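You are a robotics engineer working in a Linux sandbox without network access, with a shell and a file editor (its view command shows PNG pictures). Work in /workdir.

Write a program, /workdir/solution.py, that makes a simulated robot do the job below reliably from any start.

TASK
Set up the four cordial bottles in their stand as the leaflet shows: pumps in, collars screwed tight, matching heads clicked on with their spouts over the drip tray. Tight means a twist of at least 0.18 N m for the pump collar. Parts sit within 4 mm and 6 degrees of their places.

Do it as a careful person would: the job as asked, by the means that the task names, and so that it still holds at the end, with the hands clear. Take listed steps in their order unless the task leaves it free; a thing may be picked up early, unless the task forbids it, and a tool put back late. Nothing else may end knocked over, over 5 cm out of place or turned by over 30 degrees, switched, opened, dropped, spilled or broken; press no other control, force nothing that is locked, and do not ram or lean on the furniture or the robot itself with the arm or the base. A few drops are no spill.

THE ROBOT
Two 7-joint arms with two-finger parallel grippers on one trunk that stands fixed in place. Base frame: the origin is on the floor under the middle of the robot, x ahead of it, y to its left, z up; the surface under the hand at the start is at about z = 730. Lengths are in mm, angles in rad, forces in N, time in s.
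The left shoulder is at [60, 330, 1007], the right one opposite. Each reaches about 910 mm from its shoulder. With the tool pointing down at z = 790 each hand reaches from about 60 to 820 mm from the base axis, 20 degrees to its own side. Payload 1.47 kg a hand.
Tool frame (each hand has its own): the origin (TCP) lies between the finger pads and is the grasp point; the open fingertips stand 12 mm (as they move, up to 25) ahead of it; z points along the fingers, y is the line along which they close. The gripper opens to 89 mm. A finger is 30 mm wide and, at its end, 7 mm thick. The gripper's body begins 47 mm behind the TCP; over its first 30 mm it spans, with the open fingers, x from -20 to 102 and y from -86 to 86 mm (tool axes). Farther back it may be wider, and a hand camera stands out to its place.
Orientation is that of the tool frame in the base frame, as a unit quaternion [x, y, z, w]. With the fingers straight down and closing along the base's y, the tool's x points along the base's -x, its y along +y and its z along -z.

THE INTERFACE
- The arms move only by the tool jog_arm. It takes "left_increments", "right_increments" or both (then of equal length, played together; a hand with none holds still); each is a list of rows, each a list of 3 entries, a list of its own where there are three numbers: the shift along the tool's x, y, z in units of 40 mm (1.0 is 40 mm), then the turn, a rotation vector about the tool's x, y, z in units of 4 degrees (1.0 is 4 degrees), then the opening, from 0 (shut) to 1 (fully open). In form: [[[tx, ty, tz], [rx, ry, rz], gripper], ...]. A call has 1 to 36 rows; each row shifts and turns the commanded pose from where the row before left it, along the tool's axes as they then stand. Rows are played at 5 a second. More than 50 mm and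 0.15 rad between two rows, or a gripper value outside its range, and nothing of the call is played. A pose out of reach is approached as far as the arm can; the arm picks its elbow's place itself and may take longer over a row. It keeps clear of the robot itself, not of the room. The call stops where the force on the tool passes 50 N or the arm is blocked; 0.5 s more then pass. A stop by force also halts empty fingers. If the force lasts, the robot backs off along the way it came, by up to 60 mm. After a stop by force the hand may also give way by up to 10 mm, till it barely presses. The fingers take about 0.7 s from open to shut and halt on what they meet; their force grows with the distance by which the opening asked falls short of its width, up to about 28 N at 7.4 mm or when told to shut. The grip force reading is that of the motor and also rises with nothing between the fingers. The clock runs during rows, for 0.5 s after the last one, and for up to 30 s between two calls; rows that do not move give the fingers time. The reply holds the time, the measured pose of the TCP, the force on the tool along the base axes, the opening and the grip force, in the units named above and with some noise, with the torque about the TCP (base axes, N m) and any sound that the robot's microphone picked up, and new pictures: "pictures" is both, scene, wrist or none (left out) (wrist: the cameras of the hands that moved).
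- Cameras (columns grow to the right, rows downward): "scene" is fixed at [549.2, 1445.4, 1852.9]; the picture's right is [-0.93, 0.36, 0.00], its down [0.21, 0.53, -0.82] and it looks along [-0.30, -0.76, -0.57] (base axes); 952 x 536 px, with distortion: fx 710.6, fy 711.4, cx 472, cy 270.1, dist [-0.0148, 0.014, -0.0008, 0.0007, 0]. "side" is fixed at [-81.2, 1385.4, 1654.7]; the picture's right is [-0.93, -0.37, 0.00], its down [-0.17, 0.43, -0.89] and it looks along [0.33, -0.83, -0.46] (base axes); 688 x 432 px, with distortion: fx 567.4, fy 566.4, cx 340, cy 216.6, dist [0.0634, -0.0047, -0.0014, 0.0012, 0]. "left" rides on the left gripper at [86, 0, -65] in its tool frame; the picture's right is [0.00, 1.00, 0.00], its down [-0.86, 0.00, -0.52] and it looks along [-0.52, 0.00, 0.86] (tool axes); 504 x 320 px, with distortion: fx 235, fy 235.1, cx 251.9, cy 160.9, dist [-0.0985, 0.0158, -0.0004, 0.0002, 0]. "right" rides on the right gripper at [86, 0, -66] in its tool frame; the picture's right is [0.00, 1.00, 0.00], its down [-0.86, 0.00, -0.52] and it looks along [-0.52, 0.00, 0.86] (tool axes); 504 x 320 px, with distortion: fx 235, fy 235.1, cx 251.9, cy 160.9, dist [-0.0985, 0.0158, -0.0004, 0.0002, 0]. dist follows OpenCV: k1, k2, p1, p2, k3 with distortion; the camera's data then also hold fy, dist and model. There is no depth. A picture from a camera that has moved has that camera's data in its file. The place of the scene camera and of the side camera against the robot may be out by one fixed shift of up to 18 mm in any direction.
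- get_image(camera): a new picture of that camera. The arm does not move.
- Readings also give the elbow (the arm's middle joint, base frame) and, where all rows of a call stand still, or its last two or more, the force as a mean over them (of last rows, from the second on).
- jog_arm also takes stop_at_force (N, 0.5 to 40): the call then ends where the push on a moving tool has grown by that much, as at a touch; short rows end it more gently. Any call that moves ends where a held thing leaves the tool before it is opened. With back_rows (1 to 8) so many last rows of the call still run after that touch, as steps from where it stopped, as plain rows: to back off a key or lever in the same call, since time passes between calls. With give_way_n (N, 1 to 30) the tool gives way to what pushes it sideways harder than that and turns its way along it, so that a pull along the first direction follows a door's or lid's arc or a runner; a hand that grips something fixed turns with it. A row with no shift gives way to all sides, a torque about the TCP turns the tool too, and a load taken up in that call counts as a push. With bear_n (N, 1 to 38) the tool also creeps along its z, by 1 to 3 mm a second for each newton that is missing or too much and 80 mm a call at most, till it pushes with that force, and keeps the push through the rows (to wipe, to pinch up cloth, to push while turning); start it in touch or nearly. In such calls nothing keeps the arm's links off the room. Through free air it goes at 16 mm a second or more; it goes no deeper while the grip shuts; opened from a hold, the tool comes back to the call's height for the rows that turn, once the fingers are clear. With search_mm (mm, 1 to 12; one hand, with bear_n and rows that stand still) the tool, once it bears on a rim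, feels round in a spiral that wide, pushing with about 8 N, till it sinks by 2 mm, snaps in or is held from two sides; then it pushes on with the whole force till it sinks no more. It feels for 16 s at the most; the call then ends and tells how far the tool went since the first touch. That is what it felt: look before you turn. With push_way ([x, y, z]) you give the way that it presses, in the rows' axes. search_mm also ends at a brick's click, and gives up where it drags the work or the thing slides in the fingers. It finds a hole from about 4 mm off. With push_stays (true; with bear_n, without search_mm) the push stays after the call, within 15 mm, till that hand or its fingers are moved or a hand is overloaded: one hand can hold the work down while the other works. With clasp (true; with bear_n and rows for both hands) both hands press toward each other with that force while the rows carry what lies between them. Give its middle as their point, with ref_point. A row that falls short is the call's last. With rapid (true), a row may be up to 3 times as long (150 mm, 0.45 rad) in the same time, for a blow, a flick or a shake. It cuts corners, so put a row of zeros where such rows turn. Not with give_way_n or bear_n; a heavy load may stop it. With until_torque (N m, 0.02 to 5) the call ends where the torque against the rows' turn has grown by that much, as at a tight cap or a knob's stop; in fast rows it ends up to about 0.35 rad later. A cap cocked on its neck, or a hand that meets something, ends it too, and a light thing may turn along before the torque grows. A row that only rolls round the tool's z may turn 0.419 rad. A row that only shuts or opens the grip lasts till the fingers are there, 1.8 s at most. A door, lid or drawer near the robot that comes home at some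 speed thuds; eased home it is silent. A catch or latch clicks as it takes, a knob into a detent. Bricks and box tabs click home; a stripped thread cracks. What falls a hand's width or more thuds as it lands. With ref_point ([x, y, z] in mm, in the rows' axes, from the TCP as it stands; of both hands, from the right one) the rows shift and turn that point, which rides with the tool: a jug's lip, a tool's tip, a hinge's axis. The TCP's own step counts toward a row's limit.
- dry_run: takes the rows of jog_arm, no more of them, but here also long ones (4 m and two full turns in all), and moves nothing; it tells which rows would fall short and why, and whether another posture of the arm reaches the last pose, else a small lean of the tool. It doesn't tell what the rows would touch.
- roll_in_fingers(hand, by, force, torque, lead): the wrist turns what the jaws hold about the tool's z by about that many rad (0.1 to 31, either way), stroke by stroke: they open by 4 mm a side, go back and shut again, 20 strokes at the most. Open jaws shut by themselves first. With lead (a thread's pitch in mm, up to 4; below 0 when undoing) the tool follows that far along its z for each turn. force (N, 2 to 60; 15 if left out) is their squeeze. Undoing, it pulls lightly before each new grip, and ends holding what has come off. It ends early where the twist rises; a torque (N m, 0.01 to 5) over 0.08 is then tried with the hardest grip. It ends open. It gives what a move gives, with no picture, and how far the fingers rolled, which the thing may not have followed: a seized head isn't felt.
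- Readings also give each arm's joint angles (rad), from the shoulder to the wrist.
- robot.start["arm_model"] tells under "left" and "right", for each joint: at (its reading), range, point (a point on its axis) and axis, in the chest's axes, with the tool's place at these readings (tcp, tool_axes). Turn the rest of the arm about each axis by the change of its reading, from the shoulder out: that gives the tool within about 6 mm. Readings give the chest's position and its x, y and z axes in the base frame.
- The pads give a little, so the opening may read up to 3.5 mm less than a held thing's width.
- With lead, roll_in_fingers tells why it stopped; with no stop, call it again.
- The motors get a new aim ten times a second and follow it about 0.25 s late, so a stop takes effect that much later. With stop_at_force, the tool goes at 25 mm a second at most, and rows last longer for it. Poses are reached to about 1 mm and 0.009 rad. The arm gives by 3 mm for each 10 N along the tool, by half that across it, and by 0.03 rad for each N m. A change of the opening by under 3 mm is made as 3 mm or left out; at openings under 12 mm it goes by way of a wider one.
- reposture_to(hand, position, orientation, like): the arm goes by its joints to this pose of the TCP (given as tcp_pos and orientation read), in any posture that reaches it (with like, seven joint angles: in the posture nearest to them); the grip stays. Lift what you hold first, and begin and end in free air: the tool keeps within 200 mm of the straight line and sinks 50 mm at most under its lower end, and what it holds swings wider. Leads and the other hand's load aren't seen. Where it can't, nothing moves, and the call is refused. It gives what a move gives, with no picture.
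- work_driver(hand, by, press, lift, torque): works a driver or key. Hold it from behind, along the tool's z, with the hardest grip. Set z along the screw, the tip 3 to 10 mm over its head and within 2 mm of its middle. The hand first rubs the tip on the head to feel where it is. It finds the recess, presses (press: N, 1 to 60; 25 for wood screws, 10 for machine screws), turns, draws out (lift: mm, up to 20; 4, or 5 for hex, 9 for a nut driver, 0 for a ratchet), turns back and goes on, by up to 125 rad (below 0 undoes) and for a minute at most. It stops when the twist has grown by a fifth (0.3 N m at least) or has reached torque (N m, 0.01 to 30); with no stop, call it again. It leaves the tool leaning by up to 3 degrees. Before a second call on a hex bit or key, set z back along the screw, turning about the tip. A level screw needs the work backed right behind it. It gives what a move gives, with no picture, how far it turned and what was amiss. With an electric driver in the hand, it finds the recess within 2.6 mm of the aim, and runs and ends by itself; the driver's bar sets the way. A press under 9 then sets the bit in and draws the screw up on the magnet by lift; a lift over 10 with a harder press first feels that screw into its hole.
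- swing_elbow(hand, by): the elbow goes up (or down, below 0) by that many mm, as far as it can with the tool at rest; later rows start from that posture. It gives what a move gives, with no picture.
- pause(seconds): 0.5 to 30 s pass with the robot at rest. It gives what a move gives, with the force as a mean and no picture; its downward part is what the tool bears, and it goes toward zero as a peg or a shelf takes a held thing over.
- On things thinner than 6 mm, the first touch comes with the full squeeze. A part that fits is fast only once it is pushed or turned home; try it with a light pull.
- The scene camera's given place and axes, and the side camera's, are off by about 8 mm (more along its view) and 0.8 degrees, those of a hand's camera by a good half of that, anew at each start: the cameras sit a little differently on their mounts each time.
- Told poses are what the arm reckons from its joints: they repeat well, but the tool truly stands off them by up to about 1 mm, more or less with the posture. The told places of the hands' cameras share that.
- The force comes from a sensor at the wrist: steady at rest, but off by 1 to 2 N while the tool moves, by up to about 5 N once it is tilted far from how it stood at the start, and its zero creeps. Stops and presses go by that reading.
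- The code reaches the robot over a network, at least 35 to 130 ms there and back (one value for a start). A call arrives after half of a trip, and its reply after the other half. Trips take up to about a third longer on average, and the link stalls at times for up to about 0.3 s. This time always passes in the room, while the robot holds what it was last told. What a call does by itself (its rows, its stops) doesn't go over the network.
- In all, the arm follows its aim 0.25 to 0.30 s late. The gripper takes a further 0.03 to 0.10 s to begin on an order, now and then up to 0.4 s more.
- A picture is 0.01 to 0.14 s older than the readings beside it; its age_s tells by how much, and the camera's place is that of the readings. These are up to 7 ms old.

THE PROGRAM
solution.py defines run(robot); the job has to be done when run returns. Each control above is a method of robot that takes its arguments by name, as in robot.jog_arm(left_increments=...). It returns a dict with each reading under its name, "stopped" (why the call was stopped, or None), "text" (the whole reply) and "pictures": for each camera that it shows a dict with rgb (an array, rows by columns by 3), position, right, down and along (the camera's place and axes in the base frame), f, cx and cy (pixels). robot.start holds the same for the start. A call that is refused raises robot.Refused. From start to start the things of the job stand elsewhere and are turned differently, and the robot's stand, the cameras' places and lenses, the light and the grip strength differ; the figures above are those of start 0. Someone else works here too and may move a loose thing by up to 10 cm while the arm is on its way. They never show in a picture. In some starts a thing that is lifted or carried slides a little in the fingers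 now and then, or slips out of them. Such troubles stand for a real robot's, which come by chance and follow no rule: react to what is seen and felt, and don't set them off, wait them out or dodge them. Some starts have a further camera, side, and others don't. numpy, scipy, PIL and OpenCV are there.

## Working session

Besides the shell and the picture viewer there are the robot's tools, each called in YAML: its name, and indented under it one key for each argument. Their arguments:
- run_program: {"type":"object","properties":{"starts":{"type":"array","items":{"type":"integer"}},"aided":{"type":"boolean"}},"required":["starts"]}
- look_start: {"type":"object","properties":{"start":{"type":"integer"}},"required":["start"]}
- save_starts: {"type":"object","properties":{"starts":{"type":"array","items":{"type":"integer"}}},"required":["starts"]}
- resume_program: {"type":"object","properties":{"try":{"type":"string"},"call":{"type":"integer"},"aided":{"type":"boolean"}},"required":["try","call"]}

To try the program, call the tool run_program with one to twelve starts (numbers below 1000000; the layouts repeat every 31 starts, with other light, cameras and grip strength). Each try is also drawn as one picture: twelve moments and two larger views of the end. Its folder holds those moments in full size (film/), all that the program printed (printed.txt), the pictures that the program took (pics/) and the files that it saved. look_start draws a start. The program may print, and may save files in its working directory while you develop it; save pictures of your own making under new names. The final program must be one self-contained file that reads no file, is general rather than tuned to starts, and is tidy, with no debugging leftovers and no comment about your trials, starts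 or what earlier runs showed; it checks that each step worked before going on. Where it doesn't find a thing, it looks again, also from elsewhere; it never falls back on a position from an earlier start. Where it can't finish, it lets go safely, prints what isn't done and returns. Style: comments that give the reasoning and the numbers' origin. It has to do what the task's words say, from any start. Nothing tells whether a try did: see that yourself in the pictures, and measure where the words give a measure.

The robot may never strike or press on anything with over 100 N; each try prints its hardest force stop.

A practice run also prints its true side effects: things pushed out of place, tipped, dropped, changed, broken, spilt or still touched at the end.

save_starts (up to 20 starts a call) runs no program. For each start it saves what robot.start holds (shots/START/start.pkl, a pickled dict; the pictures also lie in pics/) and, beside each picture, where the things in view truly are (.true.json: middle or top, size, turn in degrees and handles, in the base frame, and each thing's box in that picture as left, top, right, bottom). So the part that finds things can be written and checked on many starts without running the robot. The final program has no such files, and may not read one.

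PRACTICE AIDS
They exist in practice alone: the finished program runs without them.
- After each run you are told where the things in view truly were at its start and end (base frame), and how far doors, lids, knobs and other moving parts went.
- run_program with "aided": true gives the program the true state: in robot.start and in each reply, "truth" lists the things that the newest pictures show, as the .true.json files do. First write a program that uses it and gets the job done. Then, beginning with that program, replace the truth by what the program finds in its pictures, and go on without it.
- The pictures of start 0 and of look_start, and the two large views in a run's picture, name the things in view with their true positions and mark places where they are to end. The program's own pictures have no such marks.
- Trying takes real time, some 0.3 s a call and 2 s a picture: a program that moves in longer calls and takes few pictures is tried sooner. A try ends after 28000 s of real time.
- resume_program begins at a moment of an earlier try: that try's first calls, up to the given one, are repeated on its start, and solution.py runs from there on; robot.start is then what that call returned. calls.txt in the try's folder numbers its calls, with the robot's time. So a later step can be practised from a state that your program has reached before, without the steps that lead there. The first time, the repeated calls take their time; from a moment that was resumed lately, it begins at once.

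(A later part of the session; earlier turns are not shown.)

run_program:
  starts: [195,200,207,193,204,189,208,212,190,196,203,215]
  aided: true

```text
start 195: the program ran to its end; ended at 1167 s after 596 calls; force stops 0; side effects: none; picture: runs/023_start195/film.png
truly, at the start (base frame, mm): bottle stand middle [524.0, 28.0, 758.0], turned -87.0 degrees; cordial bottle middle [500.0, 349.0, 807.0], turned 122.0 degrees; pump middle [600.0, -187.0, 825.0], turned -90.0 degrees; cordial bottle middle [381.0, 365.0, 807.0], turned -60.0 degrees; pump middle [600.0, -249.0, 825.0], turned -90.0 degrees; cordial bottle middle [395.0, 127.0, 756.0], turned -82.0 degrees; pump middle [600.0, -311.0, 825.0], turned -90.0 degrees; cordial bottle middle [484.0, 264.0, 807.0], turned 146.0 degrees; pump middle [600.0, -373.0, 825.0], turned -90.0 degrees; pump collar middle [415.0, -364.0, 745.0], turned -103.0 degrees; pump head middle [379.0, -222.0, 748.0], turned -172.0 degrees; pump collar middle [507.0, -171.0, 745.0], turned -150.0 degrees; pump head middle [554.0, -362.0, 748.0], turned 174.0 degrees; pump collar middle [336.0, -364.0, 744.0], turned -123.0 degrees; pump head middle [393.0, -134.0, 748.0], turned -136.0 degrees; pump collar middle [452.0, -425.0, 744.0], turned -166.0 degrees
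truly, at the end (base frame, mm): bottle stand middle [524.0, 29.0, 758.0], turned -87.0 degrees; cordial bottle middle [547.0, 135.0, 817.0], turned 91.0 degrees; pump middle [550.0, 64.0, 847.0], turned -66.0 degrees; cordial bottle middle [550.0, 65.0, 817.0], turned -180.0 degrees; pump middle [547.0, 134.0, 847.0], turned -49.0 degrees; cordial bottle middle [553.0, -5.0, 817.0], turned -89.0 degrees; pump middle [557.0, -75.0, 847.0], turned -71.0 degrees; cordial bottle middle [557.0, -75.0, 817.0], turned 91.0 degrees; pump middle [554.0, -5.0, 847.0], turned -52.0 degrees; pump collar middle [547.0, 135.0, 883.0], turned -106.0 degrees; pump head middle [525.0, 133.0, 929.0], turned -87.0 degrees; pump collar middle [550.0, 65.0, 883.0], turned -50.0 degrees; pump head middle [527.0, 63.0, 929.0], turned -88.0 degrees; pump collar middle [557.0, -75.0, 883.0], turned -29.0 degrees; pump head middle [531.0, -6.0, 929.0], turned -87.0 degrees; pump collar middle [553.0, -5.0, 883.0], turned -79.0 degrees

start 200: the program ran to its end; ended at 1373 s after 645 calls; force stops 0; side effects: none; picture: runs/023_start200/film.png
truly, at the start (base frame, mm): bottle stand middle [478.0, 28.0, 758.0], turned 15.0 degrees; cordial bottle middle [519.0, 300.0, 807.0], turned -168.0 degrees; pump middle [600.0, -187.0, 825.0], turned -90.0 degrees; cordial bottle middle [446.0, 442.0, 807.0], turned 10.0 degrees; pump middle [600.0, -249.0, 825.0], turned -90.0 degrees; cordial bottle middle [425.0, 149.0, 756.0], turned 57.0 degrees; pump middle [600.0, -311.0, 825.0], turned -90.0 degrees; cordial bottle middle [366.0, 384.0, 807.0], turned 20.0 degrees; pump middle [600.0, -373.0, 825.0], turned -90.0 degrees; pump collar middle [500.0, -178.0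, 745.0], turned -90.0 degrees; pump head middle [402.0, -247.0, 748.0], turned -90.0 degrees; pump collar middle [332.0, -186.0, 743.0], turned 53.0 degrees; pump head middle [373.0, -413.0, 748.0], turned 5.0 degrees; pump collar middle [399.0, -120.0, 739.0], turned -100.0 degrees; pump head middle [548.0, -254.0, 748.0], turned -172.0 degrees; pump collar middle [500.0, -382.0, 745.0], turned -90.0 degrees
truly, at the end (base frame, mm): bottle stand middle [479.0, 28.0, 758.0], turned 15.0 degrees; cordial bottle middle [370.0, 27.0, 817.0], turned -167.0 degrees; pump middle [437.0, 45.0, 847.0], turned -64.0 degrees; cordial bottle middle [438.0, 46.0, 817.0], turned 13.0 degrees; pump middle [573.0, 82.0, 847.0], turned -72.0 degrees; cordial bottle middle [505.0, 64.0, 817.0], turned 13.0 degrees; pump middle [506.0, 64.0, 847.0], turned -67.0 degrees; cordial bottle middle [573.0, 82.0, 817.0], turned 14.0 degrees; pump middle [370.0, 28.0, 847.0], turned -19.0 degrees; pump collar middle [573.0, 82.0, 883.0], turned -65.0 degrees; pump head middle [376.0, 6.0, 929.0], turned 15.0 degrees; pump collar middle [370.0, 27.0, 883.0], turned 172.0 degrees; pump head middle [443.0, 23.0, 929.0], turned 15.0 degrees; pump collar middle [505.0, 64.0, 883.0], turned -93.0 degrees; pump head middle [512.0, 42.0, 929.0], turned 15.0 degrees; pump collar middle [438.0, 46.0, 883.0], turned -6.0 degrees
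Looking round again: the pump has slipped out of the fingers.
Looking round again: the teal head has slipped out of the fingers.

start 207: the program ran to its end; ended at 474 s after 218 calls; force stops 0; side effects: none; picture: runs/023_start207/film.png
truly, at the start (base frame, mm): bottle stand middle [641.0, 38.0, 758.0], turned -93.0 degrees; cordial bottle middle [493.0, 124.0, 756.0], turned -105.0 degrees; pump middle [750.0, -187.0, 825.0], turned -90.0 degrees; cordial bottle middle [538.0, 398.0, 807.0], turned 165.0 degrees; pump middle [750.0, -249.0, 825.0], turned -90.0 degrees; cordial bottle middle [583.0, 270.0, 807.0], turned -178.0 degrees; pump middle [750.0, -311.0, 825.0], turned -90.0 degrees; cordial bottle middle [639.0, 359.0, 807.0], turned -151.0 degrees; pump middle [750.0, -373.0, 825.0], turned -90.0 degrees; pump collar middle [653.0, -158.0, 745.0], turned 22.0 degrees; pump head middle [489.0, -225.0, 748.0], turned -99.0 degrees; pump collar middle [674.0, -298.0, 745.0], turned -153.0 degrees; pump head middle [534.0, -394.0, 748.0], turned 44.0 degrees; pump collar middle [477.0, -164.0, 743.0], turned 138.0 degrees; pump head middle [668.0, -230.0, 748.0], turned 65.0 degrees; pump collar middle [629.0, -402.0, 745.0], turned 106.0 degrees
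truly, at the end (base frame, mm): bottle stand middle [641.0, 38.0, 758.0], turned -93.0 degrees; cordial bottle middle [493.0, 124.0, 756.0], turned -105.0 degrees; pump middle [750.0, -187.0, 825.0], turned -90.0 degrees; cordial bottle middle [538.0, 398.0, 807.0], turned 165.0 degrees; pump middle [750.0, -249.0, 825.0], turned -90.0 degrees; cordial bottle middle [583.0, 270.0, 807.0], turned -178.0 degrees; pump middle [750.0, -311.0, 825.0], turned -90.0 degrees; cordial bottle middle [639.0, 359.0, 807.0], turned -151.0 degrees; pump middle [750.0, -373.0, 825.0], turned -90.0 degrees; pump collar middle [653.0, -158.0, 745.0], turned 22.0 degrees; pump head middle [489.0, -225.0, 748.0], turned -99.0 degrees; pump collar middle [674.0, -298.0, 745.0], turned -153.0 degrees; pump head middle [534.0, -394.0, 748.0], turned 44.0 degrees; pump collar middle [477.0, -164.0, 743.0], turned 138.0 degrees; pump head middle [668.0, -230.0, 748.0], turned 65.0 degrees; pump collar middle [629.0, -402.0, 745.0], turned 106.0 degrees
Looking round again: the stand is not where it was.
Looking round again: the stand is not where it was.
Looking round again: the stand is not where it was.
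Looking round again: the stand is not where it was.
Looking round again: the stand is not where it was.
Looking round again: the stand is not where it was.
Not done at the teal bottle: the bottle is not in place.
Not done at the green bottle: the bottle is not in place.
Not done at the red bottle: the bottle is not in place.
Not done at the yellow bottle: the bottle is not in place.
Not done at the teal bottle: the pump is not in place.
Not done at the green bottle: the pump is not in place.
Not done at the red bottle: the pump is not in place.
Not done at the yellow bottle: the pump is not in place.
Not done at the teal bottle: the collar is not in place.
Not done at the teal bottle: the collar is not tight.
Not done at the green bottle: the collar is not in place.
Not done at the green bottle: the collar is not tight.
Not done at the red bottle: the collar is not in place.
Not done at the red bottle: the collar is not tight.
Not done at the yellow bottle: the collar is not in place.
Not done at the yellow bottle: the collar is not tight.
Not done at the teal bottle: the head is not in place.
Not done at the teal bottle: the head is not clicked on.
Not done at the green bottle: the head is not in place.
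Not done at the green bottle: the head is not clicked on.
Not done at the red bottle: the head is not in place.
Not done at the red bottle: the head is not clicked on.
Not done at the yellow bottle: the head is not in place.
Not done at the yellow bottle: the head is not clicked on.

start 193: the program ran to its end; ended at 1139 s after 550 calls; force stops 0; side effects: none; picture: runs/023_start193/film.png
truly, at the start (base frame, mm): bottle stand middle [586.0, 208.0, 758.0], turned 173.0 degrees; cordial bottle middle [629.0, 555.0, 807.0], turned -116.0 degrees; pump middle [688.0, -90.0, 825.0], turned -90.0 degrees; cordial bottle middle [425.0, 378.0, 805.0], turned 149.0 degrees; pump middle [689.0, -152.0, 825.0], turned -90.0 degrees; cordial bottle middle [614.0, 430.0, 807.0], turned -58.0 degrees; pump middle [689.0, -214.0, 825.0], turned -90.0 degrees; cordial bottle middle [482.0, 483.0, 807.0], turned -98.0 degrees; pump middle [689.0, -276.0, 825.0], turned -90.0 degrees; pump collar middle [497.0, -165.0, 745.0], turned 32.0 degrees; pump head middle [473.0, -12.0, 742.0], turned -95.0 degrees; pump collar middle [616.0, -158.0, 745.0], turned 101.0 degrees; pump head middle [519.0, -321.0, 743.0], turned -124.0 degrees; pump collar middle [637.0, -88.0, 745.0], turned 81.0 degrees; pump head middle [457.0, -85.0, 748.0], turned 47.0 degrees; pump collar middle [441.0, -281.0, 745.0], turned 73.0 degrees
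truly, at the end (base frame, mm): bottle stand middle [587.0, 208.0, 758.0], turned 173.0 degrees; cordial bottle middle [688.0, 166.0, 817.0], turned 172.0 degrees; pump middle [688.0, 167.0, 847.0], turned -66.0 degrees; cordial bottle middle [618.0, 176.0, 817.0], turned 171.0 degrees; pump middle [479.0, 194.0, 847.0], turned -48.0 degrees; cordial bottle middle [549.0, 185.0, 817.0], turned -99.0 degrees; pump middle [618.0, 176.0, 847.0], turned -65.0 degrees; cordial bottle middle [480.0, 194.0, 817.0], turned -99.0 degrees; pump middle [549.0, 185.0, 847.0], turned -45.0 degrees; pump collar middle [688.0, 166.0, 883.0], turned 64.0 degrees; pump head middle [691.0, 190.0, 929.0], turned 173.0 degrees; pump collar middle [549.0, 185.0, 883.0], turned -123.0 degrees; pump head middle [621.0, 198.0, 929.0], turned 172.0 degrees; pump collar middle [480.0, 194.0, 883.0], turned -128.0 degrees; pump head middle [552.0, 207.0, 929.0], turned 173.0 degrees; pump collar middle [618.0, 176.0, 883.0], turned 104.0 degrees

start 204: the program ran to its end; ended at 1144 s after 567 calls; force stops 0; side effects: none; picture: runs/023_start204/film.png
truly, at the start (base frame, mm): bottle stand middle [516.0, 30.0, 758.0], turned -89.0 degrees; cordial bottle middle [326.0, 305.0, 805.0], turned 52.0 degrees; pump middle [585.0, -216.0, 825.0], turned -92.0 degrees; cordial bottle middle [347.0, 398.0, 807.0], turned 169.0 degrees; pump middle [582.0, -278.0, 825.0], turned -92.0 degrees; cordial bottle middle [533.0, 245.0, 807.0], turned 156.0 degrees; pump middle [580.0, -340.0, 825.0], turned -92.0 degrees; cordial bottle middle [491.0, 331.0, 807.0], turned 18.0 degrees; pump middle [578.0, -402.0, 825.0], turned -92.0 degrees; pump collar middle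 [485.0, -203.0, 745.0], turned -92.0 degrees; pump head middle [344.0, -96.0, 742.0], turned -176.0 degrees; pump collar middle [492.0, -267.0, 745.0], turned -35.0 degrees; pump head middle [319.0, -406.0, 748.0], turned -102.0 degrees; pump collar middle [480.0, -339.0, 745.0], turned -92.0 degrees; pump head middle [388.0, -203.0, 748.0], turned -92.0 degrees; pump collar middle [472.0, -400.0, 745.0], turned -69.0 degrees
truly, at the end (base frame, mm): bottle stand middle [516.0, 30.0, 758.0], turned -89.0 degrees; cordial bottle middle [541.0, 136.0, 817.0], turned 0.0 degrees; pump middle [544.0, -4.0, 847.0], turned -65.0 degrees; cordial bottle middle [542.0, 66.0, 817.0], turned 90.0 degrees; pump middle [541.0, 136.0, 847.0], turned -46.0 degrees; cordial bottle middle [544.0, -4.0, 817.0], turned 90.0 degrees; pump middle [545.0, -74.0, 847.0], turned -71.0 degrees; cordial bottle middle [546.0, -73.0, 817.0], turned -90.0 degrees; pump middle [543.0, 65.0, 847.0], turned -53.0 degrees; pump collar middle [541.0, 136.0, 883.0], turned -67.0 degrees; pump head middle [518.0, 136.0, 929.0], turned -89.0 degrees; pump collar middle [544.0, -4.0, 883.0], turned -145.0 degrees; pump head middle [520.0, 64.0, 929.0], turned -88.0 degrees; pump collar middle [546.0, -73.0, 883.0], turned 53.0 degrees; pump head middle [521.0, -4.0, 929.0], turned -89.0 degrees; pump collar middle [542.0, 66.0, 883.0], turned 30.0 degrees

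start 189: the program ran to its end; ended at 1330 s after 654 calls; force stops 0; side effects: none; picture: runs/023_start189/film.png
truly, at the start (base frame, mm): bottle stand middle [620.0, -19.0, 758.0], turned -94.0 degrees; cordial bottle middle [645.0, 342.0, 807.0], turned -93.0 degrees; pump middle [700.0, -237.0, 825.0], turned -90.0 degrees; cordial bottle middle [438.0, 314.0, 807.0], turned 59.0 degrees; pump middle [700.0, -299.0, 825.0], turned -90.0 degrees; cordial bottle middle [566.0, 209.0, 807.0], turned -128.0 degrees; pump middle [700.0, -361.0, 825.0], turned -90.0 degrees; cordial bottle middle [470.0, 224.0, 807.0], turned -120.0 degrees; pump middle [700.0, -423.0, 825.0], turned -90.0 degrees; pump collar middle [559.0, -218.0, 745.0], turned -90.0 degrees; pump head middle [648.0, -254.0, 748.0], turned 157.0 degrees; pump collar middle [454.0, -363.0, 745.0], turned -129.0 degrees; pump head middle [422.0, -511.0, 742.0], turned 65.0 degrees; pump collar middle [446.0, -180.0, 743.0], turned -125.0 degrees; pump head middle [533.0, -431.0, 748.0], turned -46.0 degrees; pump collar middle [732.0, -483.0, 743.0], turned -175.0 degrees
truly, at the end (base frame, mm): bottle stand middle [620.0, -19.0, 758.0], turned -94.0 degrees; cordial bottle middle [654.0, 84.0, 817.0], turned -96.0 degrees; pump middle [654.0, 84.0, 847.0], turned -76.0 degrees; cordial bottle middle [650.0, 14.0, 817.0], turned -4.0 degrees; pump middle [644.0, -55.0, 847.0], turned -71.0 degrees; cordial bottle middle [645.0, -55.0, 817.0], turned -95.0 degrees; pump middle [641.0, -126.0, 847.0], turned -58.0 degrees; cordial bottle middle [641.0, -125.0, 817.0], turned -96.0 degrees; pump middle [649.0, 14.0, 847.0], turned -65.0 degrees; pump collar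 middle [654.0, 84.0, 883.0], turned -71.0 degrees; pump head middle [631.0, 85.0, 929.0], turned -94.0 degrees; pump collar middle [650.0, 14.0, 883.0], turned -108.0 degrees; pump head middle [627.0, 15.0, 930.0], turned -93.0 degrees; pump collar middle [645.0, -55.0, 883.0], turned 165.0 degrees; pump head middle [622.0, -54.0, 929.0], turned -93.0 degrees; pump collar middle [641.0, -125.0, 883.0], turned 152.0 degrees

start 208: the program ran to its end; ended at 1261 s after 613 calls; force stops 0; side effects: none; picture: runs/023_start208/film.png
truly, at the start (base frame, mm): bottle stand middle [567.0, 121.0, 758.0], turned -170.0 degrees; cordial bottle middle [638.0, 406.0, 807.0], turned -117.0 degrees; pump middle [700.0, -137.0, 825.0], turned -90.0 degrees; cordial bottle middle [459.0, 471.0, 807.0], turned 29.0 degrees; pump middle [700.0, -199.0, 825.0], turned -90.0 degrees; cordial bottle middle [554.0, 289.0, 807.0], turned -70.0 degrees; pump middle [700.0, -261.0, 825.0], turned -90.0 degrees; cordial bottle middle [464.0, 343.0, 807.0], turned -107.0 degrees; pump middle [700.0, -323.0, 825.0], turned -90.0 degrees; pump collar middle [652.0, -131.0, 745.0], turned 167.0 degrees; pump head middle [502.0, -197.0, 748.0], turned -90.0 degrees; pump collar middle [585.0, -191.0, 745.0], turned 103.0 degrees; pump head middle [559.0, -396.0, 742.0], turned -60.0 degrees; pump collar middle [600.0, -264.0, 745.0], turned -90.0 degrees; pump head middle [548.0, -120.0, 748.0], turned -152.0 degrees; pump collar middle [433.0, -324.0, 744.0], turned -3.0 degrees
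truly, at the end (base frame, mm): bottle stand middle [567.0, 121.0, 758.0], turned -170.0 degrees; cordial bottle middle [676.0, 112.0, 817.0], turned -81.0 degrees; pump middle [469.0, 75.0, 847.0], turned -51.0 degrees; cordial bottle middle [607.0, 99.0, 817.0], turned 9.0 degrees; pump middle [675.0, 112.0, 847.0], turned -66.0 degrees; cordial bottle middle [538.0, 87.0, 817.0], turned -81.0 degrees; pump middle [607.0, 100.0, 847.0], turned -63.0 degrees; cordial bottle middle [469.0, 75.0, 817.0], turned -82.0 degrees; pump middle [538.0, 87.0, 847.0], turned -53.0 degrees; pump collar middle [469.0, 75.0, 883.0], turned 171.0 degrees; pump head middle [671.0, 134.0, 929.0], turned -170.0 degrees; pump collar middle [676.0, 112.0, 883.0], turned 122.0 degrees; pump head middle [603.0, 123.0, 929.0], turned -170.0 degrees; pump collar middle [607.0, 99.0, 883.0], turned -86.0 degrees; pump head middle [534.0, 110.0, 929.0], turned -170.0 degrees; pump collar middle [538.0, 87.0, 883.0], turned 107.0 degrees
Looking round again: the green head is not where it was.

start 212: the program ran to its end; ended at 1251 s after 582 calls; force stops 0; side effects: none; picture: runs/023_start212/film.png
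truly, at the start (base frame, mm): bottle stand middle [441.0, 125.0, 758.0], turned -91.0 degrees; cordial bottle middle [441.0, 544.0, 807.0], turned 108.0 degrees; pump middle [550.0, -87.0, 825.0], turned -90.0 degrees; cordial bottle middle [319.0, 526.0, 807.0], turned 49.0 degrees; pump middle [550.0, -149.0, 825.0], turned -90.0 degrees; cordial bottle middle [458.0, 403.0, 807.0], turned 61.0 degrees; pump middle [550.0, -211.0, 825.0], turned -90.0 degrees; cordial bottle middle [303.0, 339.0, 807.0], turned 17.0 degrees; pump middle [550.0, -273.0, 825.0], turned -90.0 degrees; pump collar middle [283.0, -98.0, 744.0], turned -103.0 degrees; pump head middle [352.0, -147.0, 748.0], turned -90.0 degrees; pump collar middle [439.0, -68.0, 745.0], turned 160.0 degrees; pump head middle [275.0, -291.0, 742.0], turned -169.0 degrees; pump collar middle [476.0, -214.0, 745.0], turned 97.0 degrees; pump head middle [289.0, 14.0, 742.0], turned 107.0 degrees; pump collar middle [484.0, -303.0, 745.0], turned -25.0 degrees
truly, at the end (base frame, mm): bottle stand middle [442.0, 125.0, 758.0], turned -91.0 degrees; cordial bottle middle [471.0, 230.0, 817.0], turned 87.0 degrees; pump middle [471.0, 229.0, 847.0], turned -54.0 degrees; cordial bottle middle [470.0, 159.0, 817.0], turned -93.0 degrees; pump middle [467.0, 19.0, 847.0], turned -84.0 degrees; cordial bottle middle [469.0, 90.0, 817.0], turned -2.0 degrees; pump middle [468.0, 90.0, 847.0], turned -54.0 degrees; cordial bottle middle [468.0, 19.0, 817.0], turned -2.0 degrees; pump middle [470.0, 160.0, 847.0], turned -52.0 degrees; pump collar middle [470.0, 159.0, 883.0], turned 128.0 degrees; pump head middle [448.0, 229.0, 929.0], turned -91.0 degrees; pump collar middle [471.0, 230.0, 883.0],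 turned -163.0 degrees; pump head middle [447.0, 161.0, 929.0], turned -91.0 degrees; pump collar middle [469.0, 90.0, 883.0], turned -165.0 degrees; pump head middle [446.0, 90.0, 929.0], turned -91.0 degrees; pump collar middle [468.0, 19.0, 883.0], turned 147.0 degrees

start 190: the program ran to its end; ended at 1092 s after 564 calls; force stops 0; side effects: none; picture: runs/023_start190/film.png
truly, at the start (base frame, mm): bottle stand middle [597.0, 137.0, 758.0], turned -86.0 degrees; cordial bottle middle [589.0, 485.0, 807.0], turned 179.0 degrees; pump middle [689.0, -89.0, 825.0], turned -92.0 degrees; cordial bottle middle [497.0, 478.0, 807.0], turned -48.0 degrees; pump middle [686.0, -151.0, 825.0], turned -92.0 degrees; cordial bottle middle [621.0, 341.0, 807.0], turned 121.0 degrees; pump middle [683.0, -213.0, 825.0], turned -92.0 degrees; cordial bottle middle [483.0, 381.0, 807.0], turned 87.0 degrees; pump middle [681.0, -275.0, 825.0], turned -92.0 degrees; pump collar middle [600.0, -91.0, 745.0], turned 86.0 degrees; pump head middle [428.0, -122.0, 748.0], turned -101.0 degrees; pump collar middle [571.0, -155.0, 745.0], turned -126.0 degrees; pump head middle [492.0, -303.0, 752.0], turned -176.0 degrees; pump collar middle [571.0, -241.0, 745.0], turned 26.0 degrees; pump head middle [471.0, -51.0, 748.0], turned -166.0 degrees; pump collar middle [585.0, -330.0, 743.0], turned 23.0 degrees
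truly, at the end (base frame, mm): bottle stand middle [597.0, 137.0, 758.0], turned -86.0 degrees; cordial bottle middle [618.0, 244.0, 817.0], turned -178.0 degrees; pump middle [618.0, 244.0, 847.0], turned -69.0 degrees; cordial bottle middle [623.0, 174.0, 817.0], turned -178.0 degrees; pump middle [630.0, 34.0, 847.0], turned -75.0 degrees; cordial bottle middle [626.0, 104.0, 817.0], turned 2.0 degrees; pump middle [627.0, 105.0, 847.0], turned -62.0 degrees; cordial bottle middle [631.0, 34.0, 817.0], turned 2.0 degrees; pump middle [623.0, 174.0, 847.0], turned -68.0 degrees; pump collar middle [623.0, 174.0, 883.0], turned 24.0 degrees; pump head middle [595.0, 242.0, 929.0], turned -86.0 degrees; pump collar middle [618.0, 244.0, 883.0], turned -99.0 degrees; pump head middle [600.0, 172.0, 929.0], turned -86.0 degrees; pump collar middle [626.0, 104.0, 883.0], turned 39.0 degrees; pump head middle [604.0, 103.0, 930.0], turned -86.0 degrees; pump collar middle [631.0, 34.0, 883.0], turned 141.0 degrees

start 196: the program ran to its end; ended at 1376 s after 673 calls; force stops 0; side effects: none; picture: runs/023_start196/film.png
truly, at the start (base frame, mm): bottle stand middle [642.0, 35.0, 758.0], turned -84.0 degrees; cordial bottle middle [449.0, 440.0, 807.0], turned -7.0 degrees; pump middle [700.0, -187.0, 825.0], turned -90.0 degrees; cordial bottle middle [529.0, 433.0, 807.0], turned -130.0 degrees; pump middle [700.0, -249.0, 825.0], turned -90.0 degrees; cordial bottle middle [614.0, 273.0, 807.0], turned -89.0 degrees; pump middle [700.0, -311.0, 825.0], turned -90.0 degrees; cordial bottle middle [455.0, 306.0, 807.0], turned -157.0 degrees; pump middle [700.0, -373.0, 825.0], turned -90.0 degrees; pump collar middle [755.0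, -318.0, 743.0], turned 64.0 degrees; pump head middle [499.0, -265.0, 748.0], turned 141.0 degrees; pump collar middle [656.0, -188.0, 745.0], turned 92.0 degrees; pump head middle [442.0, -413.0, 748.0], turned -96.0 degrees; pump collar middle [627.0, -354.0, 745.0], turned -169.0 degrees; pump head middle [425.0, -204.0, 742.0], turned -9.0 degrees; pump collar middle [584.0, -426.0, 744.0], turned 177.0 degrees
truly, at the end (base frame, mm): bottle stand middle [631.0, 52.0, 758.0], turned -84.0 degrees; cordial bottle middle [647.0, 159.0, 817.0], turned 4.0 degrees; pump middle [647.0, 159.0, 847.0], turned -63.0 degrees; cordial bottle middle [655.0, 89.0, 817.0], turned 94.0 degrees; pump middle [655.0, 89.0, 847.0], turned -66.0 degrees; cordial bottle middle [662.0, 19.0, 817.0], turned -176.0 degrees; pump middle [669.0, -50.0, 847.0], turned -77.0 degrees; cordial bottle middle [669.0, -50.0, 817.0], turned 94.0 degrees; pump middle [662.0, 19.0, 847.0], turned -39.0 degrees; pump collar middle [669.0, -50.0, 883.0], turned 79.0 degrees; pump head middle [624.0, 156.0, 929.0], turned -84.0 degrees; pump collar middle [662.0, 19.0, 883.0], turned 91.0 degrees; pump head middle [632.0, 87.0, 929.0], turned -84.0 degrees; pump collar middle [654.0, 89.0, 883.0], turned -138.0 degrees; pump head middle [639.0, 17.0, 929.0], turned -84.0 degrees; pump collar middle [647.0, 159.0, 883.0], turned -79.0 degrees

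start 203: the program ran to its end; ended at 1054 s after 386 calls; force stops 0; side effects: pb bottle yellow on the floor; picture: runs/023_start203/film.png
truly, at the start (base frame, mm): bottle stand middle [640.0, 75.0, 758.0], turned -174.0 degrees; cordial bottle middle [664.0, 421.0, 807.0], turned -43.0 degrees; pump middle [752.0, -119.0, 825.0], turned -95.0 degrees; cordial bottle middle [592.0, 503.0, 807.0], turned -11.0 degrees; pump middle [747.0, -180.0, 825.0], turned -95.0 degrees; cordial bottle middle [653.0, 315.0, 807.0], turned -35.0 degrees; pump middle [741.0, -242.0, 825.0], turned -95.0 degrees; cordial bottle middle [507.0, 330.0, 807.0], turned 13.0 degrees; pump middle [735.0, -304.0, 825.0], turned -95.0 degrees; pump collar middle [694.0, -232.0, 745.0], turned -111.0 degrees; pump head middle [550.0, -160.0, 748.0], turned -95.0 degrees; pump collar middle [682.0, -145.0, 745.0], turned 111.0 degrees; pump head middle [505.0, -302.0, 748.0], turned 96.0 degrees; pump collar middle [594.0, -217.0, 745.0], turned -93.0 degrees; pump head middle [510.0, -94.0, 748.0], turned 168.0 degrees; pump collar middle [599.0, -291.0, 745.0], turned 96.0 degrees
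truly, at the end (base frame, mm): bottle stand middle [600.0, 90.0, 758.0], turned -154.0 degrees; cordial bottle middle [707.0, 113.0, 817.0], turned -64.0 degrees; pump middle [715.0, -114.0, 825.0], turned -95.0 degrees; cordial bottle middle [644.0, 80.0, 817.0], turned 27.0 degrees; pump middle [709.0, -176.0, 825.0], turned -95.0 degrees; cordial bottle middle [773.0, 18.0, 756.0], turned 40.0 degrees; pump middle [703.0, -238.0, 825.0], turned -95.0 degrees; cordial bottle middle [-450.0, 310.0, 26.0], turned 171.0 degrees; pump middle [698.0, -299.0, 825.0], turned -95.0 degrees; pump collar middle [656.0, -227.0, 745.0], turned -111.0 degrees; pump head middle [512.0, -156.0, 748.0], turned -95.0 degrees; pump collar middle [644.0, -141.0, 745.0], turned 111.0 degrees; pump head middle [467.0, -298.0, 748.0], turned 96.0 degrees; pump collar middle [556.0, -213.0, 745.0], turned -93.0 degrees; pump head middle [473.0, -90.0, 748.0], turned 168.0 degrees; pump collar middle [561.0, -287.0, 745.0], turned 96.0 degrees
Looking round again: the red bottle has slipped out of the fingers.
Looking round again: no yellow bottle is to be seen.
Looking round again: the red bottle has slipped out of the fingers.
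Looking round again: no yellow bottle is to be seen.
Looking round again: no hand can get at the red bottle.
Looking round again: no yellow bottle is to be seen.
Not done at the red bottle: the bottle is not in place.
Not done at the yellow bottle: the bottle is not in place.
Not done at the teal bottle: the pump is not in place.
Not done at the green bottle: the pump is not in place.
Not done at the red bottle: the pump is not in place.
Not done at the yellow bottle: the pump is not in place.
Not done at the teal bottle: the collar is not in place.
Not done at the teal bottle: the collar is not tight.
Not done at the green bottle: the collar is not in place.
Not done at the green bottle: the collar is not tight.
Not done at the red bottle: the collar is not in place.
Not done at the red bottle: the collar is not tight.
Not done at the yellow bottle: the collar is not in place.
Not done at the yellow bottle: the collar is not tight.
Not done at the teal bottle: the head is not in place.
Not done at the teal bottle: the head is not clicked on.
Not done at the green bottle: the head is not in place.
Not done at the green bottle: the head is not clicked on.
Not done at the red bottle: the head is not in place.
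Not done at the red bottle: the head is not clicked on.
Not done at the yellow bottle: the head is not in place.
Not done at the yellow bottle: the head is not clicked on.

start 215: the program ran to its end; ended at 1425 s after 709 calls; force stops 0; side effects: none; picture: runs/023_start215/film.png
truly, at the start (base frame, mm): bottle stand middle [645.0, 91.0, 758.0], turned -91.0 degrees; cordial bottle middle [625.0, 335.0, 807.0], turned -47.0 degrees; pump middle [700.0, -137.0, 825.0], turned -90.0 degrees; cordial bottle middle [566.0, 435.0, 807.0], turned 30.0 degrees; pump middle [700.0, -199.0, 825.0], turned -90.0 degrees; cordial bottle middle [450.0, 433.0, 807.0], turned -88.0 degrees; pump middle [700.0, -261.0, 825.0], turned -90.0 degrees; cordial bottle middle [491.0, 308.0, 807.0], turned -25.0 degrees; pump middle [700.0, -323.0, 825.0], turned -90.0 degrees; pump collar middle [488.0, -133.0, 745.0], turned -151.0 degrees; pump head middle [497.0, -48.0, 742.0], turned -145.0 degrees; pump collar middle [749.0, -231.0, 743.0], turned 9.0 degrees; pump head middle [549.0, -362.0, 748.0], turned 74.0 degrees; pump collar middle [637.0, -306.0, 745.0], turned 34.0 degrees; pump head middle [435.0, -92.0, 742.0], turned -4.0 degrees; pump collar middle [637.0, -374.0, 744.0], turned -99.0 degrees
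truly, at the end (base frame, mm): bottle stand middle [629.0, 100.0, 758.0], turned -91.0 degrees; cordial bottle middle [659.0, 205.0, 817.0], turned -93.0 degrees; pump middle [659.0, 205.0, 847.0], turned -75.0 degrees; cordial bottle middle [658.0, 134.0, 817.0], turned -91.0 degrees; pump middle [658.0, 134.0, 847.0], turned -72.0 degrees; cordial bottle middle [656.0, 65.0, 817.0], turned 177.0 degrees; pump middle [656.0, 65.0, 847.0], turned -74.0 degrees; cordial bottle middle [654.0, -5.0, 817.0], turned -93.0 degrees; pump middle [654.0, -5.0, 847.0], turned -55.0 degrees; pump collar middle [659.0, 205.0, 883.0], turned -129.0 degrees; pump head middle [636.0, 205.0, 929.0], turned -92.0 degrees; pump collar middle [654.0, -5.0, 883.0], turned -136.0 degrees; pump head middle [635.0, 134.0, 929.0], turned -91.0 degrees; pump collar middle [658.0, 134.0, 883.0], turned 27.0 degrees; pump head middle [633.0, 65.0, 929.0], turned -92.0 degrees; pump collar middle [656.0, 65.0, 883.0], turned -46.0 degrees
```

```bash
cd /workdir; grep -v ']      \.' runs/023_start207/log.txt | grep -v -E 'stock (pump|collar|.* head|leaf|.* bottle)' | cut -c1-170 | head -24; echo; grep -v ']      \.' runs/023_start203/log.txt | grep -v -E 'stock (pump|collar|.* head|leaf)' | cut -c1-190 | awk -F'[[ ]' '$2>=100 && $2<=260'
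```

```text
[28 57s]    stock stand (641.0 36.8 730.0 y-92.8 t0.0) agr 0.54 ERR [-0.  -1.2 -0. ] tilt 0
[28 57s] labels [[0.68, 0.45, 0.0, 0.11], [0.0, 1.03, 0.0, 0.77], [0.0, 0.0, 1.59, 0.0], [0.0, 0.0, 0.0, 4.44]]
[28 57s] SLIDE 
[28 57s] TAKE stand left cost 0.1 grasp 0.0 foot 0 tool (668.5 35.5 793.6 y177.2 t0.0) way [0. 0. 1.]
[33 94s]   refit#1 stand (641.9 36.3 730.0 y-93.0 t0.0) d [ 0.9 -0.5 -0. ] agr 0.29 ERR [ 0.9 -1.7 -0. ] tilt 0
[35 97s]   refit#2 stand (641.8 36.2 730.0 y-92.9 t0.0) d [-0.  -0.1  0. ] agr 0.28 ERR [ 0.8 -1.8 -0. ] tilt 0
[35 97s] MISHAP the stand is not where it was
[64 150s]    stock stand (641.1 36.7 730.0 y-92.6 t0.0) agr 0.51 ERR [ 0.1 -1.3 -0. ] tilt 0
[64 150s] SLIDE 
[64 150s] TAKE stand left cost 0.1 grasp 0.0 foot 0 tool (668.6 35.5 793.6 y177.4 t0.0) way [0. 0. 1.]
[69 165s]   refit#3 stand (641.7 36.4 730.0 y-93.0 t0.0) d [ 0.7 -0.3  0. ] agr 0.28 ERR [ 0.7 -1.6 -0. ] tilt 0
[71 168s]   refit#4 stand (641.8 36.2 730.0 y-93.0 t0.0) d [ 0.  -0.2 -0. ] agr 0.28 ERR [ 0.8 -1.8 -0. ] tilt 0
[71 168s] MISHAP the stand is not where it was
[100 225s]    stock stand (641.0 36.7 730.0 y-92.7 t0.0) agr 0.54 ERR [-0.  -1.3 -0. ] tilt 0
[100 225s] SLIDE 
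[100 225s] TAKE stand left cost 0.1 grasp 0.0 foot 0 tool (668.5 35.4 793.6 y177.3 t0.0) way [0. 0. 1.]
[105 239s]   refit#5 stand (641.5 36.3 730.0 y-93.1 t0.0) d [ 0.5 -0.4  0. ] agr 0.29 ERR [ 0.5 -1.7 -0. ] tilt 0
[107 242s]   refit#6 stand (641.7 36.3 730.0 y-93.1 t0.0) d [ 0.1  0.  -0. ] agr 0.27 ERR [ 0.7 -1.7 -0. ] tilt 0
[107 242s] MISHAP the stand is not where it was
[136 298s]    stock stand (640.8 36.8 730.0 y-92.7 t0.0) agr 0.52 ERR [-0.2 -1.2 -0. ] tilt 0
[136 298s] SLIDE 
[136 298s] TAKE stand left cost 0.1 grasp 0.0 foot 0 tool (668.3 35.5 793.6 y177.3 t0.0) way [0. 0. 1.]
[141 313s]   refit#7 stand (641.5 36.5 730.0 y-93.1 t0.0) d [ 0.7 -0.3  0. ] agr 0.29 ERR [ 0.5 -1.5 -0. ] tilt 0
[143 316s]   refit#8 stand (641.5 36.3 730.0 y-93.1 t0.0) d [-0.  -0.2  0. ] agr 0.28 ERR [ 0.5 -1.7 -0. ] tilt 0

[101 221s]   hold#13 green bottle change [0.9 -0.0 -0.7 | 0.0 -0.0 0.7] vs nominal [0.7 -0.0 -1.2 | 0.0 0.0 0.7] agr 0.36 ERR [-0.5  0.5 -1.1] tilt 0
[101 221s] PLACE left cost 0.3 grasp 0.0 foot 0 tool (644.5 82.1 853.0 y-154.4 t0.0) way [0. 0. 1.]
[104 226s]   hold#14 green bottle change [0.1 0.0 -0.0 | -0.0 -0.0 -0.2] vs nominal [0.8 0.0 -1.2 | 0.0 0.0 0.5] agr 0.51 ERR [-0.   0.4 -0.3] tilt 0
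[104 226s]   refit#15 stand (600.6 91.5 730.0 y-153.6 t0.0) d [0.2 0.5 0. ] agr 0.59 ERR [ 0.6  1.5 -0. ] tilt 0
[108 231s]   hold#16 green bottle change [-0.1 0.1 0.0 | 0.0 -0.0 -0.0] vs nominal [0.7 0.1 -1.2 | 0.0 0.0 0.5] agr 0.33 ERR [-0.4  0.7 -0.8] tilt 0
[108 231s]   refit#17 stand (600.8 91.3 730.0 y-153.4 t0.0) d [ 0.2 -0.2 -0. ] agr 0.47 ERR [ 0.8  1.3 -0. ] tilt 0
[110 235s]   down: left -0.6 lateral [-0.3 -0.8]
[113 239s]   confirm#18 green bottle (644.1 81.1 746.1 y-152.9 t0.2) d [-0.  -1.4  0.1] agr 0.36 ERR [0.4 1.1 0.1] tilt 0
[113 239s] INSTALL red bottle -> red cpu 75
[113 239s] TAKE red bottle left cost 0.5 grasp 0.0 foot 0 tool (651.6 315.2 841.9 y145.8 t0.0) way [0. 0. 1.]
[117 245s]   refit#19 red bottle (653.2 315.1 736.0 y56.3 t0.0) d [ 1.6 -0.1 -0. ] agr 0.39 ERR [ 0.2  0.1 -0. ] tilt 0
[119 248s]   refit#20 red bottle (653.5 315.0 736.0 y55.3 t0.0) d [ 0.3 -0.  -0. ] agr 0.4 ERR [ 0.5  0.  -0. ] tilt 0
[123 255s]   hold#21 red bottle change [1.1 -0.1 -1.1 | -0.0 -0.0 0.4] vs nominal [1.7 -0.1 -1.5 | 0.0 0.0 0.4] agr 0.50 ERR [-0.9  0.6 -1.5] tilt 0
[123 255s] PLACE left cost 0.3 grasp 0.0 foot 0 tool (583.3 51.7 853.3 y-153.8 t0.0) way [0. 0. 1.]
[123 255s] MISHAP the red bottle has slipped out of the fingers
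[150 310s]   refit#22 teal bottle (705.6 114.0 746.0 y-154.0 t0.0) d [ 0.   0.8 -0. ] agr 0.45 ERR [-1.4  1.   0. ] tilt 0
[150 310s]   refit#23 green bottle (643.0 81.4 746.0 y-151.9 t0.0) d [-0.3  0.9  0. ] agr 0.51 ERR [-1.   1.4  0. ] tilt 0
[150 310s]   confirm#24 red bottle (583.6 47.9 745.9 y-152.8 t0.4) d [ 3.6 -2.7 -0.1] agr 0.05 ERR far
[150 310s]   confirm#25 yellow bottle (518.2 19.7 746.0 y-154.7 t0.5) d [-0.2  0.4  0. ] agr 0.0 ERR far
[161 358s]   refit#26 teal bottle (705.9 113.9 746.0 y-153.4 t0.0) d [ 0.1  0.3 -0. ] agr 0.4 ERR [-1.1  0.9  0. ] tilt 0
[161 358s]   refit#27 green bottle (643.0 81.1 746.0 y-152.9 t0.0) d [ 0. -0. -0.] agr 0.51 ERR [-1.   1.1  0. ] tilt 0
[161 358s]   confirm#28 yellow bottle (517.7 20.4 745.9 y-154.2 t0.4) d [-0.2  0.9 -0.1] agr 0.0 ERR far
[161 358s]    stock stand (599.5 90.6 730.0 y-153.5 t0.0) agr 0.53 ERR [-0.5  0.6 -0. ] tilt 0
[161 358s]    stock teal bottle (705.9 113.9 746.0 y-153.4 t0.0) agr 0.40 ERR [-1.1  0.9  0. ] tilt 0
[161 358s]    stock green bottle (643.0 81.1 746.0 y-152.9 t0.0) agr 0.51 ERR [-1.   1.1  0. ] tilt 0
[161 358s]    stock red bottle (654.8 221.0 755.5 y-78.5 t90.0) agr 0.51 ERR [-0.7  0.8 -0.5] tilt 90
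[161 358s]    stock yellow bottle None 
[161 358s] MISHAP no yellow bottle is to be seen
[188 441s]   refit#29 teal bottle (705.4 114.0 746.0 y-154.2 t0.0) d [ 0.  0. -0.] agr 0.44 ERR [-1.6  1.   0. ] tilt 0
[188 441s]   refit#30 green bottle (642.7 81.6 746.0 y-152.7 t0.0) d [0.1 0.4 0. ] agr 0.53 ERR [-1.3  1.6  0. ] tilt 0
[188 441s]   confirm#31 yellow bottle (517.1 19.6 745.9 y-156.8 t0.3) d [-0.6  0.2 -0.1] agr 0.0 ERR far
[199 486s]   refit#32 teal bottle (705.7 114.1 746.0 y-154.0 t0.0) d [ 0.1  0.1 -0. ] agr 0.41 ERR [-1.3  1.1  0. ] tilt 0
[199 486s]   refit#33 green bottle (643.1 81.5 746.0 y-152.1 t0.0) d [ 0.2 -0.1 -0. ] agr 0.52 ERR [-0.9  1.5  0. ] tilt 0
[199 486s]   confirm#34 yellow bottle (517.4 20.8 745.9 y-154.1 t0.4) d [-0.   1.  -0.1] agr 0.0 ERR far
[199 486s]    stock stand (599.2 90.8 730.0 y-153.5 t0.0) agr 0.52 ERR [-0.8  0.8 -0. ] tilt 0
[199 486s]    stock teal bottle (705.7 114.1 746.0 y-154.0 t0.0) agr 0.41 ERR [-1.3  1.1  0. ] tilt 0
[199 486s]    stock green bottle (643.1 81.5 746.0 y-152.1 t0.0) agr 0.52 ERR [-0.9  1.5  0. ] tilt 0
[199 486s]    stock red bottle (654.6 220.9 755.5 y-78.5 t90.0) agr 0.51 ERR [-1.   0.8 -0.5] tilt 90
[199 486s]    stock yellow bottle None 
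[199 486s] INSTALL red bottle -> red cpu 168
[199 486s] TAKE red bottle right cost 19.5 grasp 15.0 foot 0 tool (552.2 200.1 761.6 y11.5 t15.0) way [0. 0. 1.]
[204 522s]   refit#35 red bottle (657.2 220.3 755.5 y-78.6 t90.0) d [ 2.6 -0.5  0. ] agr 0.5 ERR [ 1.6  0.2 -0.5] tilt 90
[206 525s]   refit#36 red bottle (657.4 220.2 755.5 y-78.7 t90.0) d [0.2 0.  0. ] agr 0.49 ERR [ 1.8  0.3 -0.5] tilt 90
[210 532s]   hold#37 red bottle change [0.0 -0.0 0.0 | 0.0 0.0 0.0] vs nominal [0.1 -0.0 0.1 | -0.0 -0.1 -0.0] agr 0.06 ERR far
[210 532s] PLACE right cost 0.0 grasp 15.0 foot 0 tool (574.7 47.9 850.4 y-153.5 t75.1) way [0. 0. 1.]
[215 541s]   hold#38 red bottle change [0.0 0.0 0.0 | -0.0 -0.0 0.0] vs nominal [0.1 -0.0 0.1 | 0.0 -0.1 0.0] agr 0.07 ERR far
[215 541s]   refit#39 stand (600.5 90.3 730.0 y-153.8 t0.0) d [ 1.3 -0.4  0. ] agr 0.42 ERR [ 0.5  0.3 -0. ] tilt 0
[215 541s] MISHAP the red bottle has slipped out of the fingers
[243 604s]   refit#40 teal bottle (705.6 113.4 746.0 y-154.2 t0.0) d [ 0.  1. -0.] agr 0.46 ERR [-1.4  0.4  0. ] tilt 0
[243 604s]   refit#41 green bottle (642.9 81.0 746.0 y-152.7 t0.0) d [ 0.1 -0.4  0. ] agr 0.54 ERR [-1.1  1.   0. ] tilt 0
[243 604s]   confirm#42 red bottle (579.8 50.0 746.0 y-153.0 t0.2) d [-0.4 -0.  -0. ] agr 0.0 ERR far
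[243 604s]   confirm#43 yellow bottle (517.5 18.9 746.0 y-154.8 t0.1) d [ 0.2 -0.2  0. ] agr 0.0 ERR far
[254 646s]   refit#44 teal bottle (706.0 113.5 746.0 y-153.8 t0.0) d [ 0.3  0.1 -0. ] agr 0.43 ERR [-1.   0.5  0. ] tilt 0
[254 646s]   refit#45 green bottle (643.2 81.1 746.0 y-152.5 t0.0) d [ 0.2  0.1 -0. ] agr 0.54 ERR [-0.8  1.1  0. ] tilt 0
[254 646s]   confirm#46 yellow bottle (517.7 19.8 746.0 y-153.1 t0.3) d [ 0.6  0.4 -0. ] agr 0.0 ERR far
[254 646s]    stock stand (599.3 90.5 730.0 y-153.6 t0.0) agr 0.55 ERR [-0.7  0.5 -0. ] tilt 0
[254 646s]    stock teal bottle (706.0 113.5 746.0 y-153.8 t0.0) agr 0.43 ERR [-1.   0.5  0. ] tilt 0
[254 646s]    stock green bottle (643.2 81.1 746.0 y-152.5 t0.0) agr 0.54 ERR [-0.8  1.1  0. ] tilt 0
[254 646s]    stock red bottle (718.7 -26.7 755.5 y129.9 t90.0) agr 0.50 ERR [ 0.2  0.8 -0.5] tilt 90
[254 646s]    stock yellow bottle None 
[254 646s] MISHAP no yellow bottle is to be seen
```

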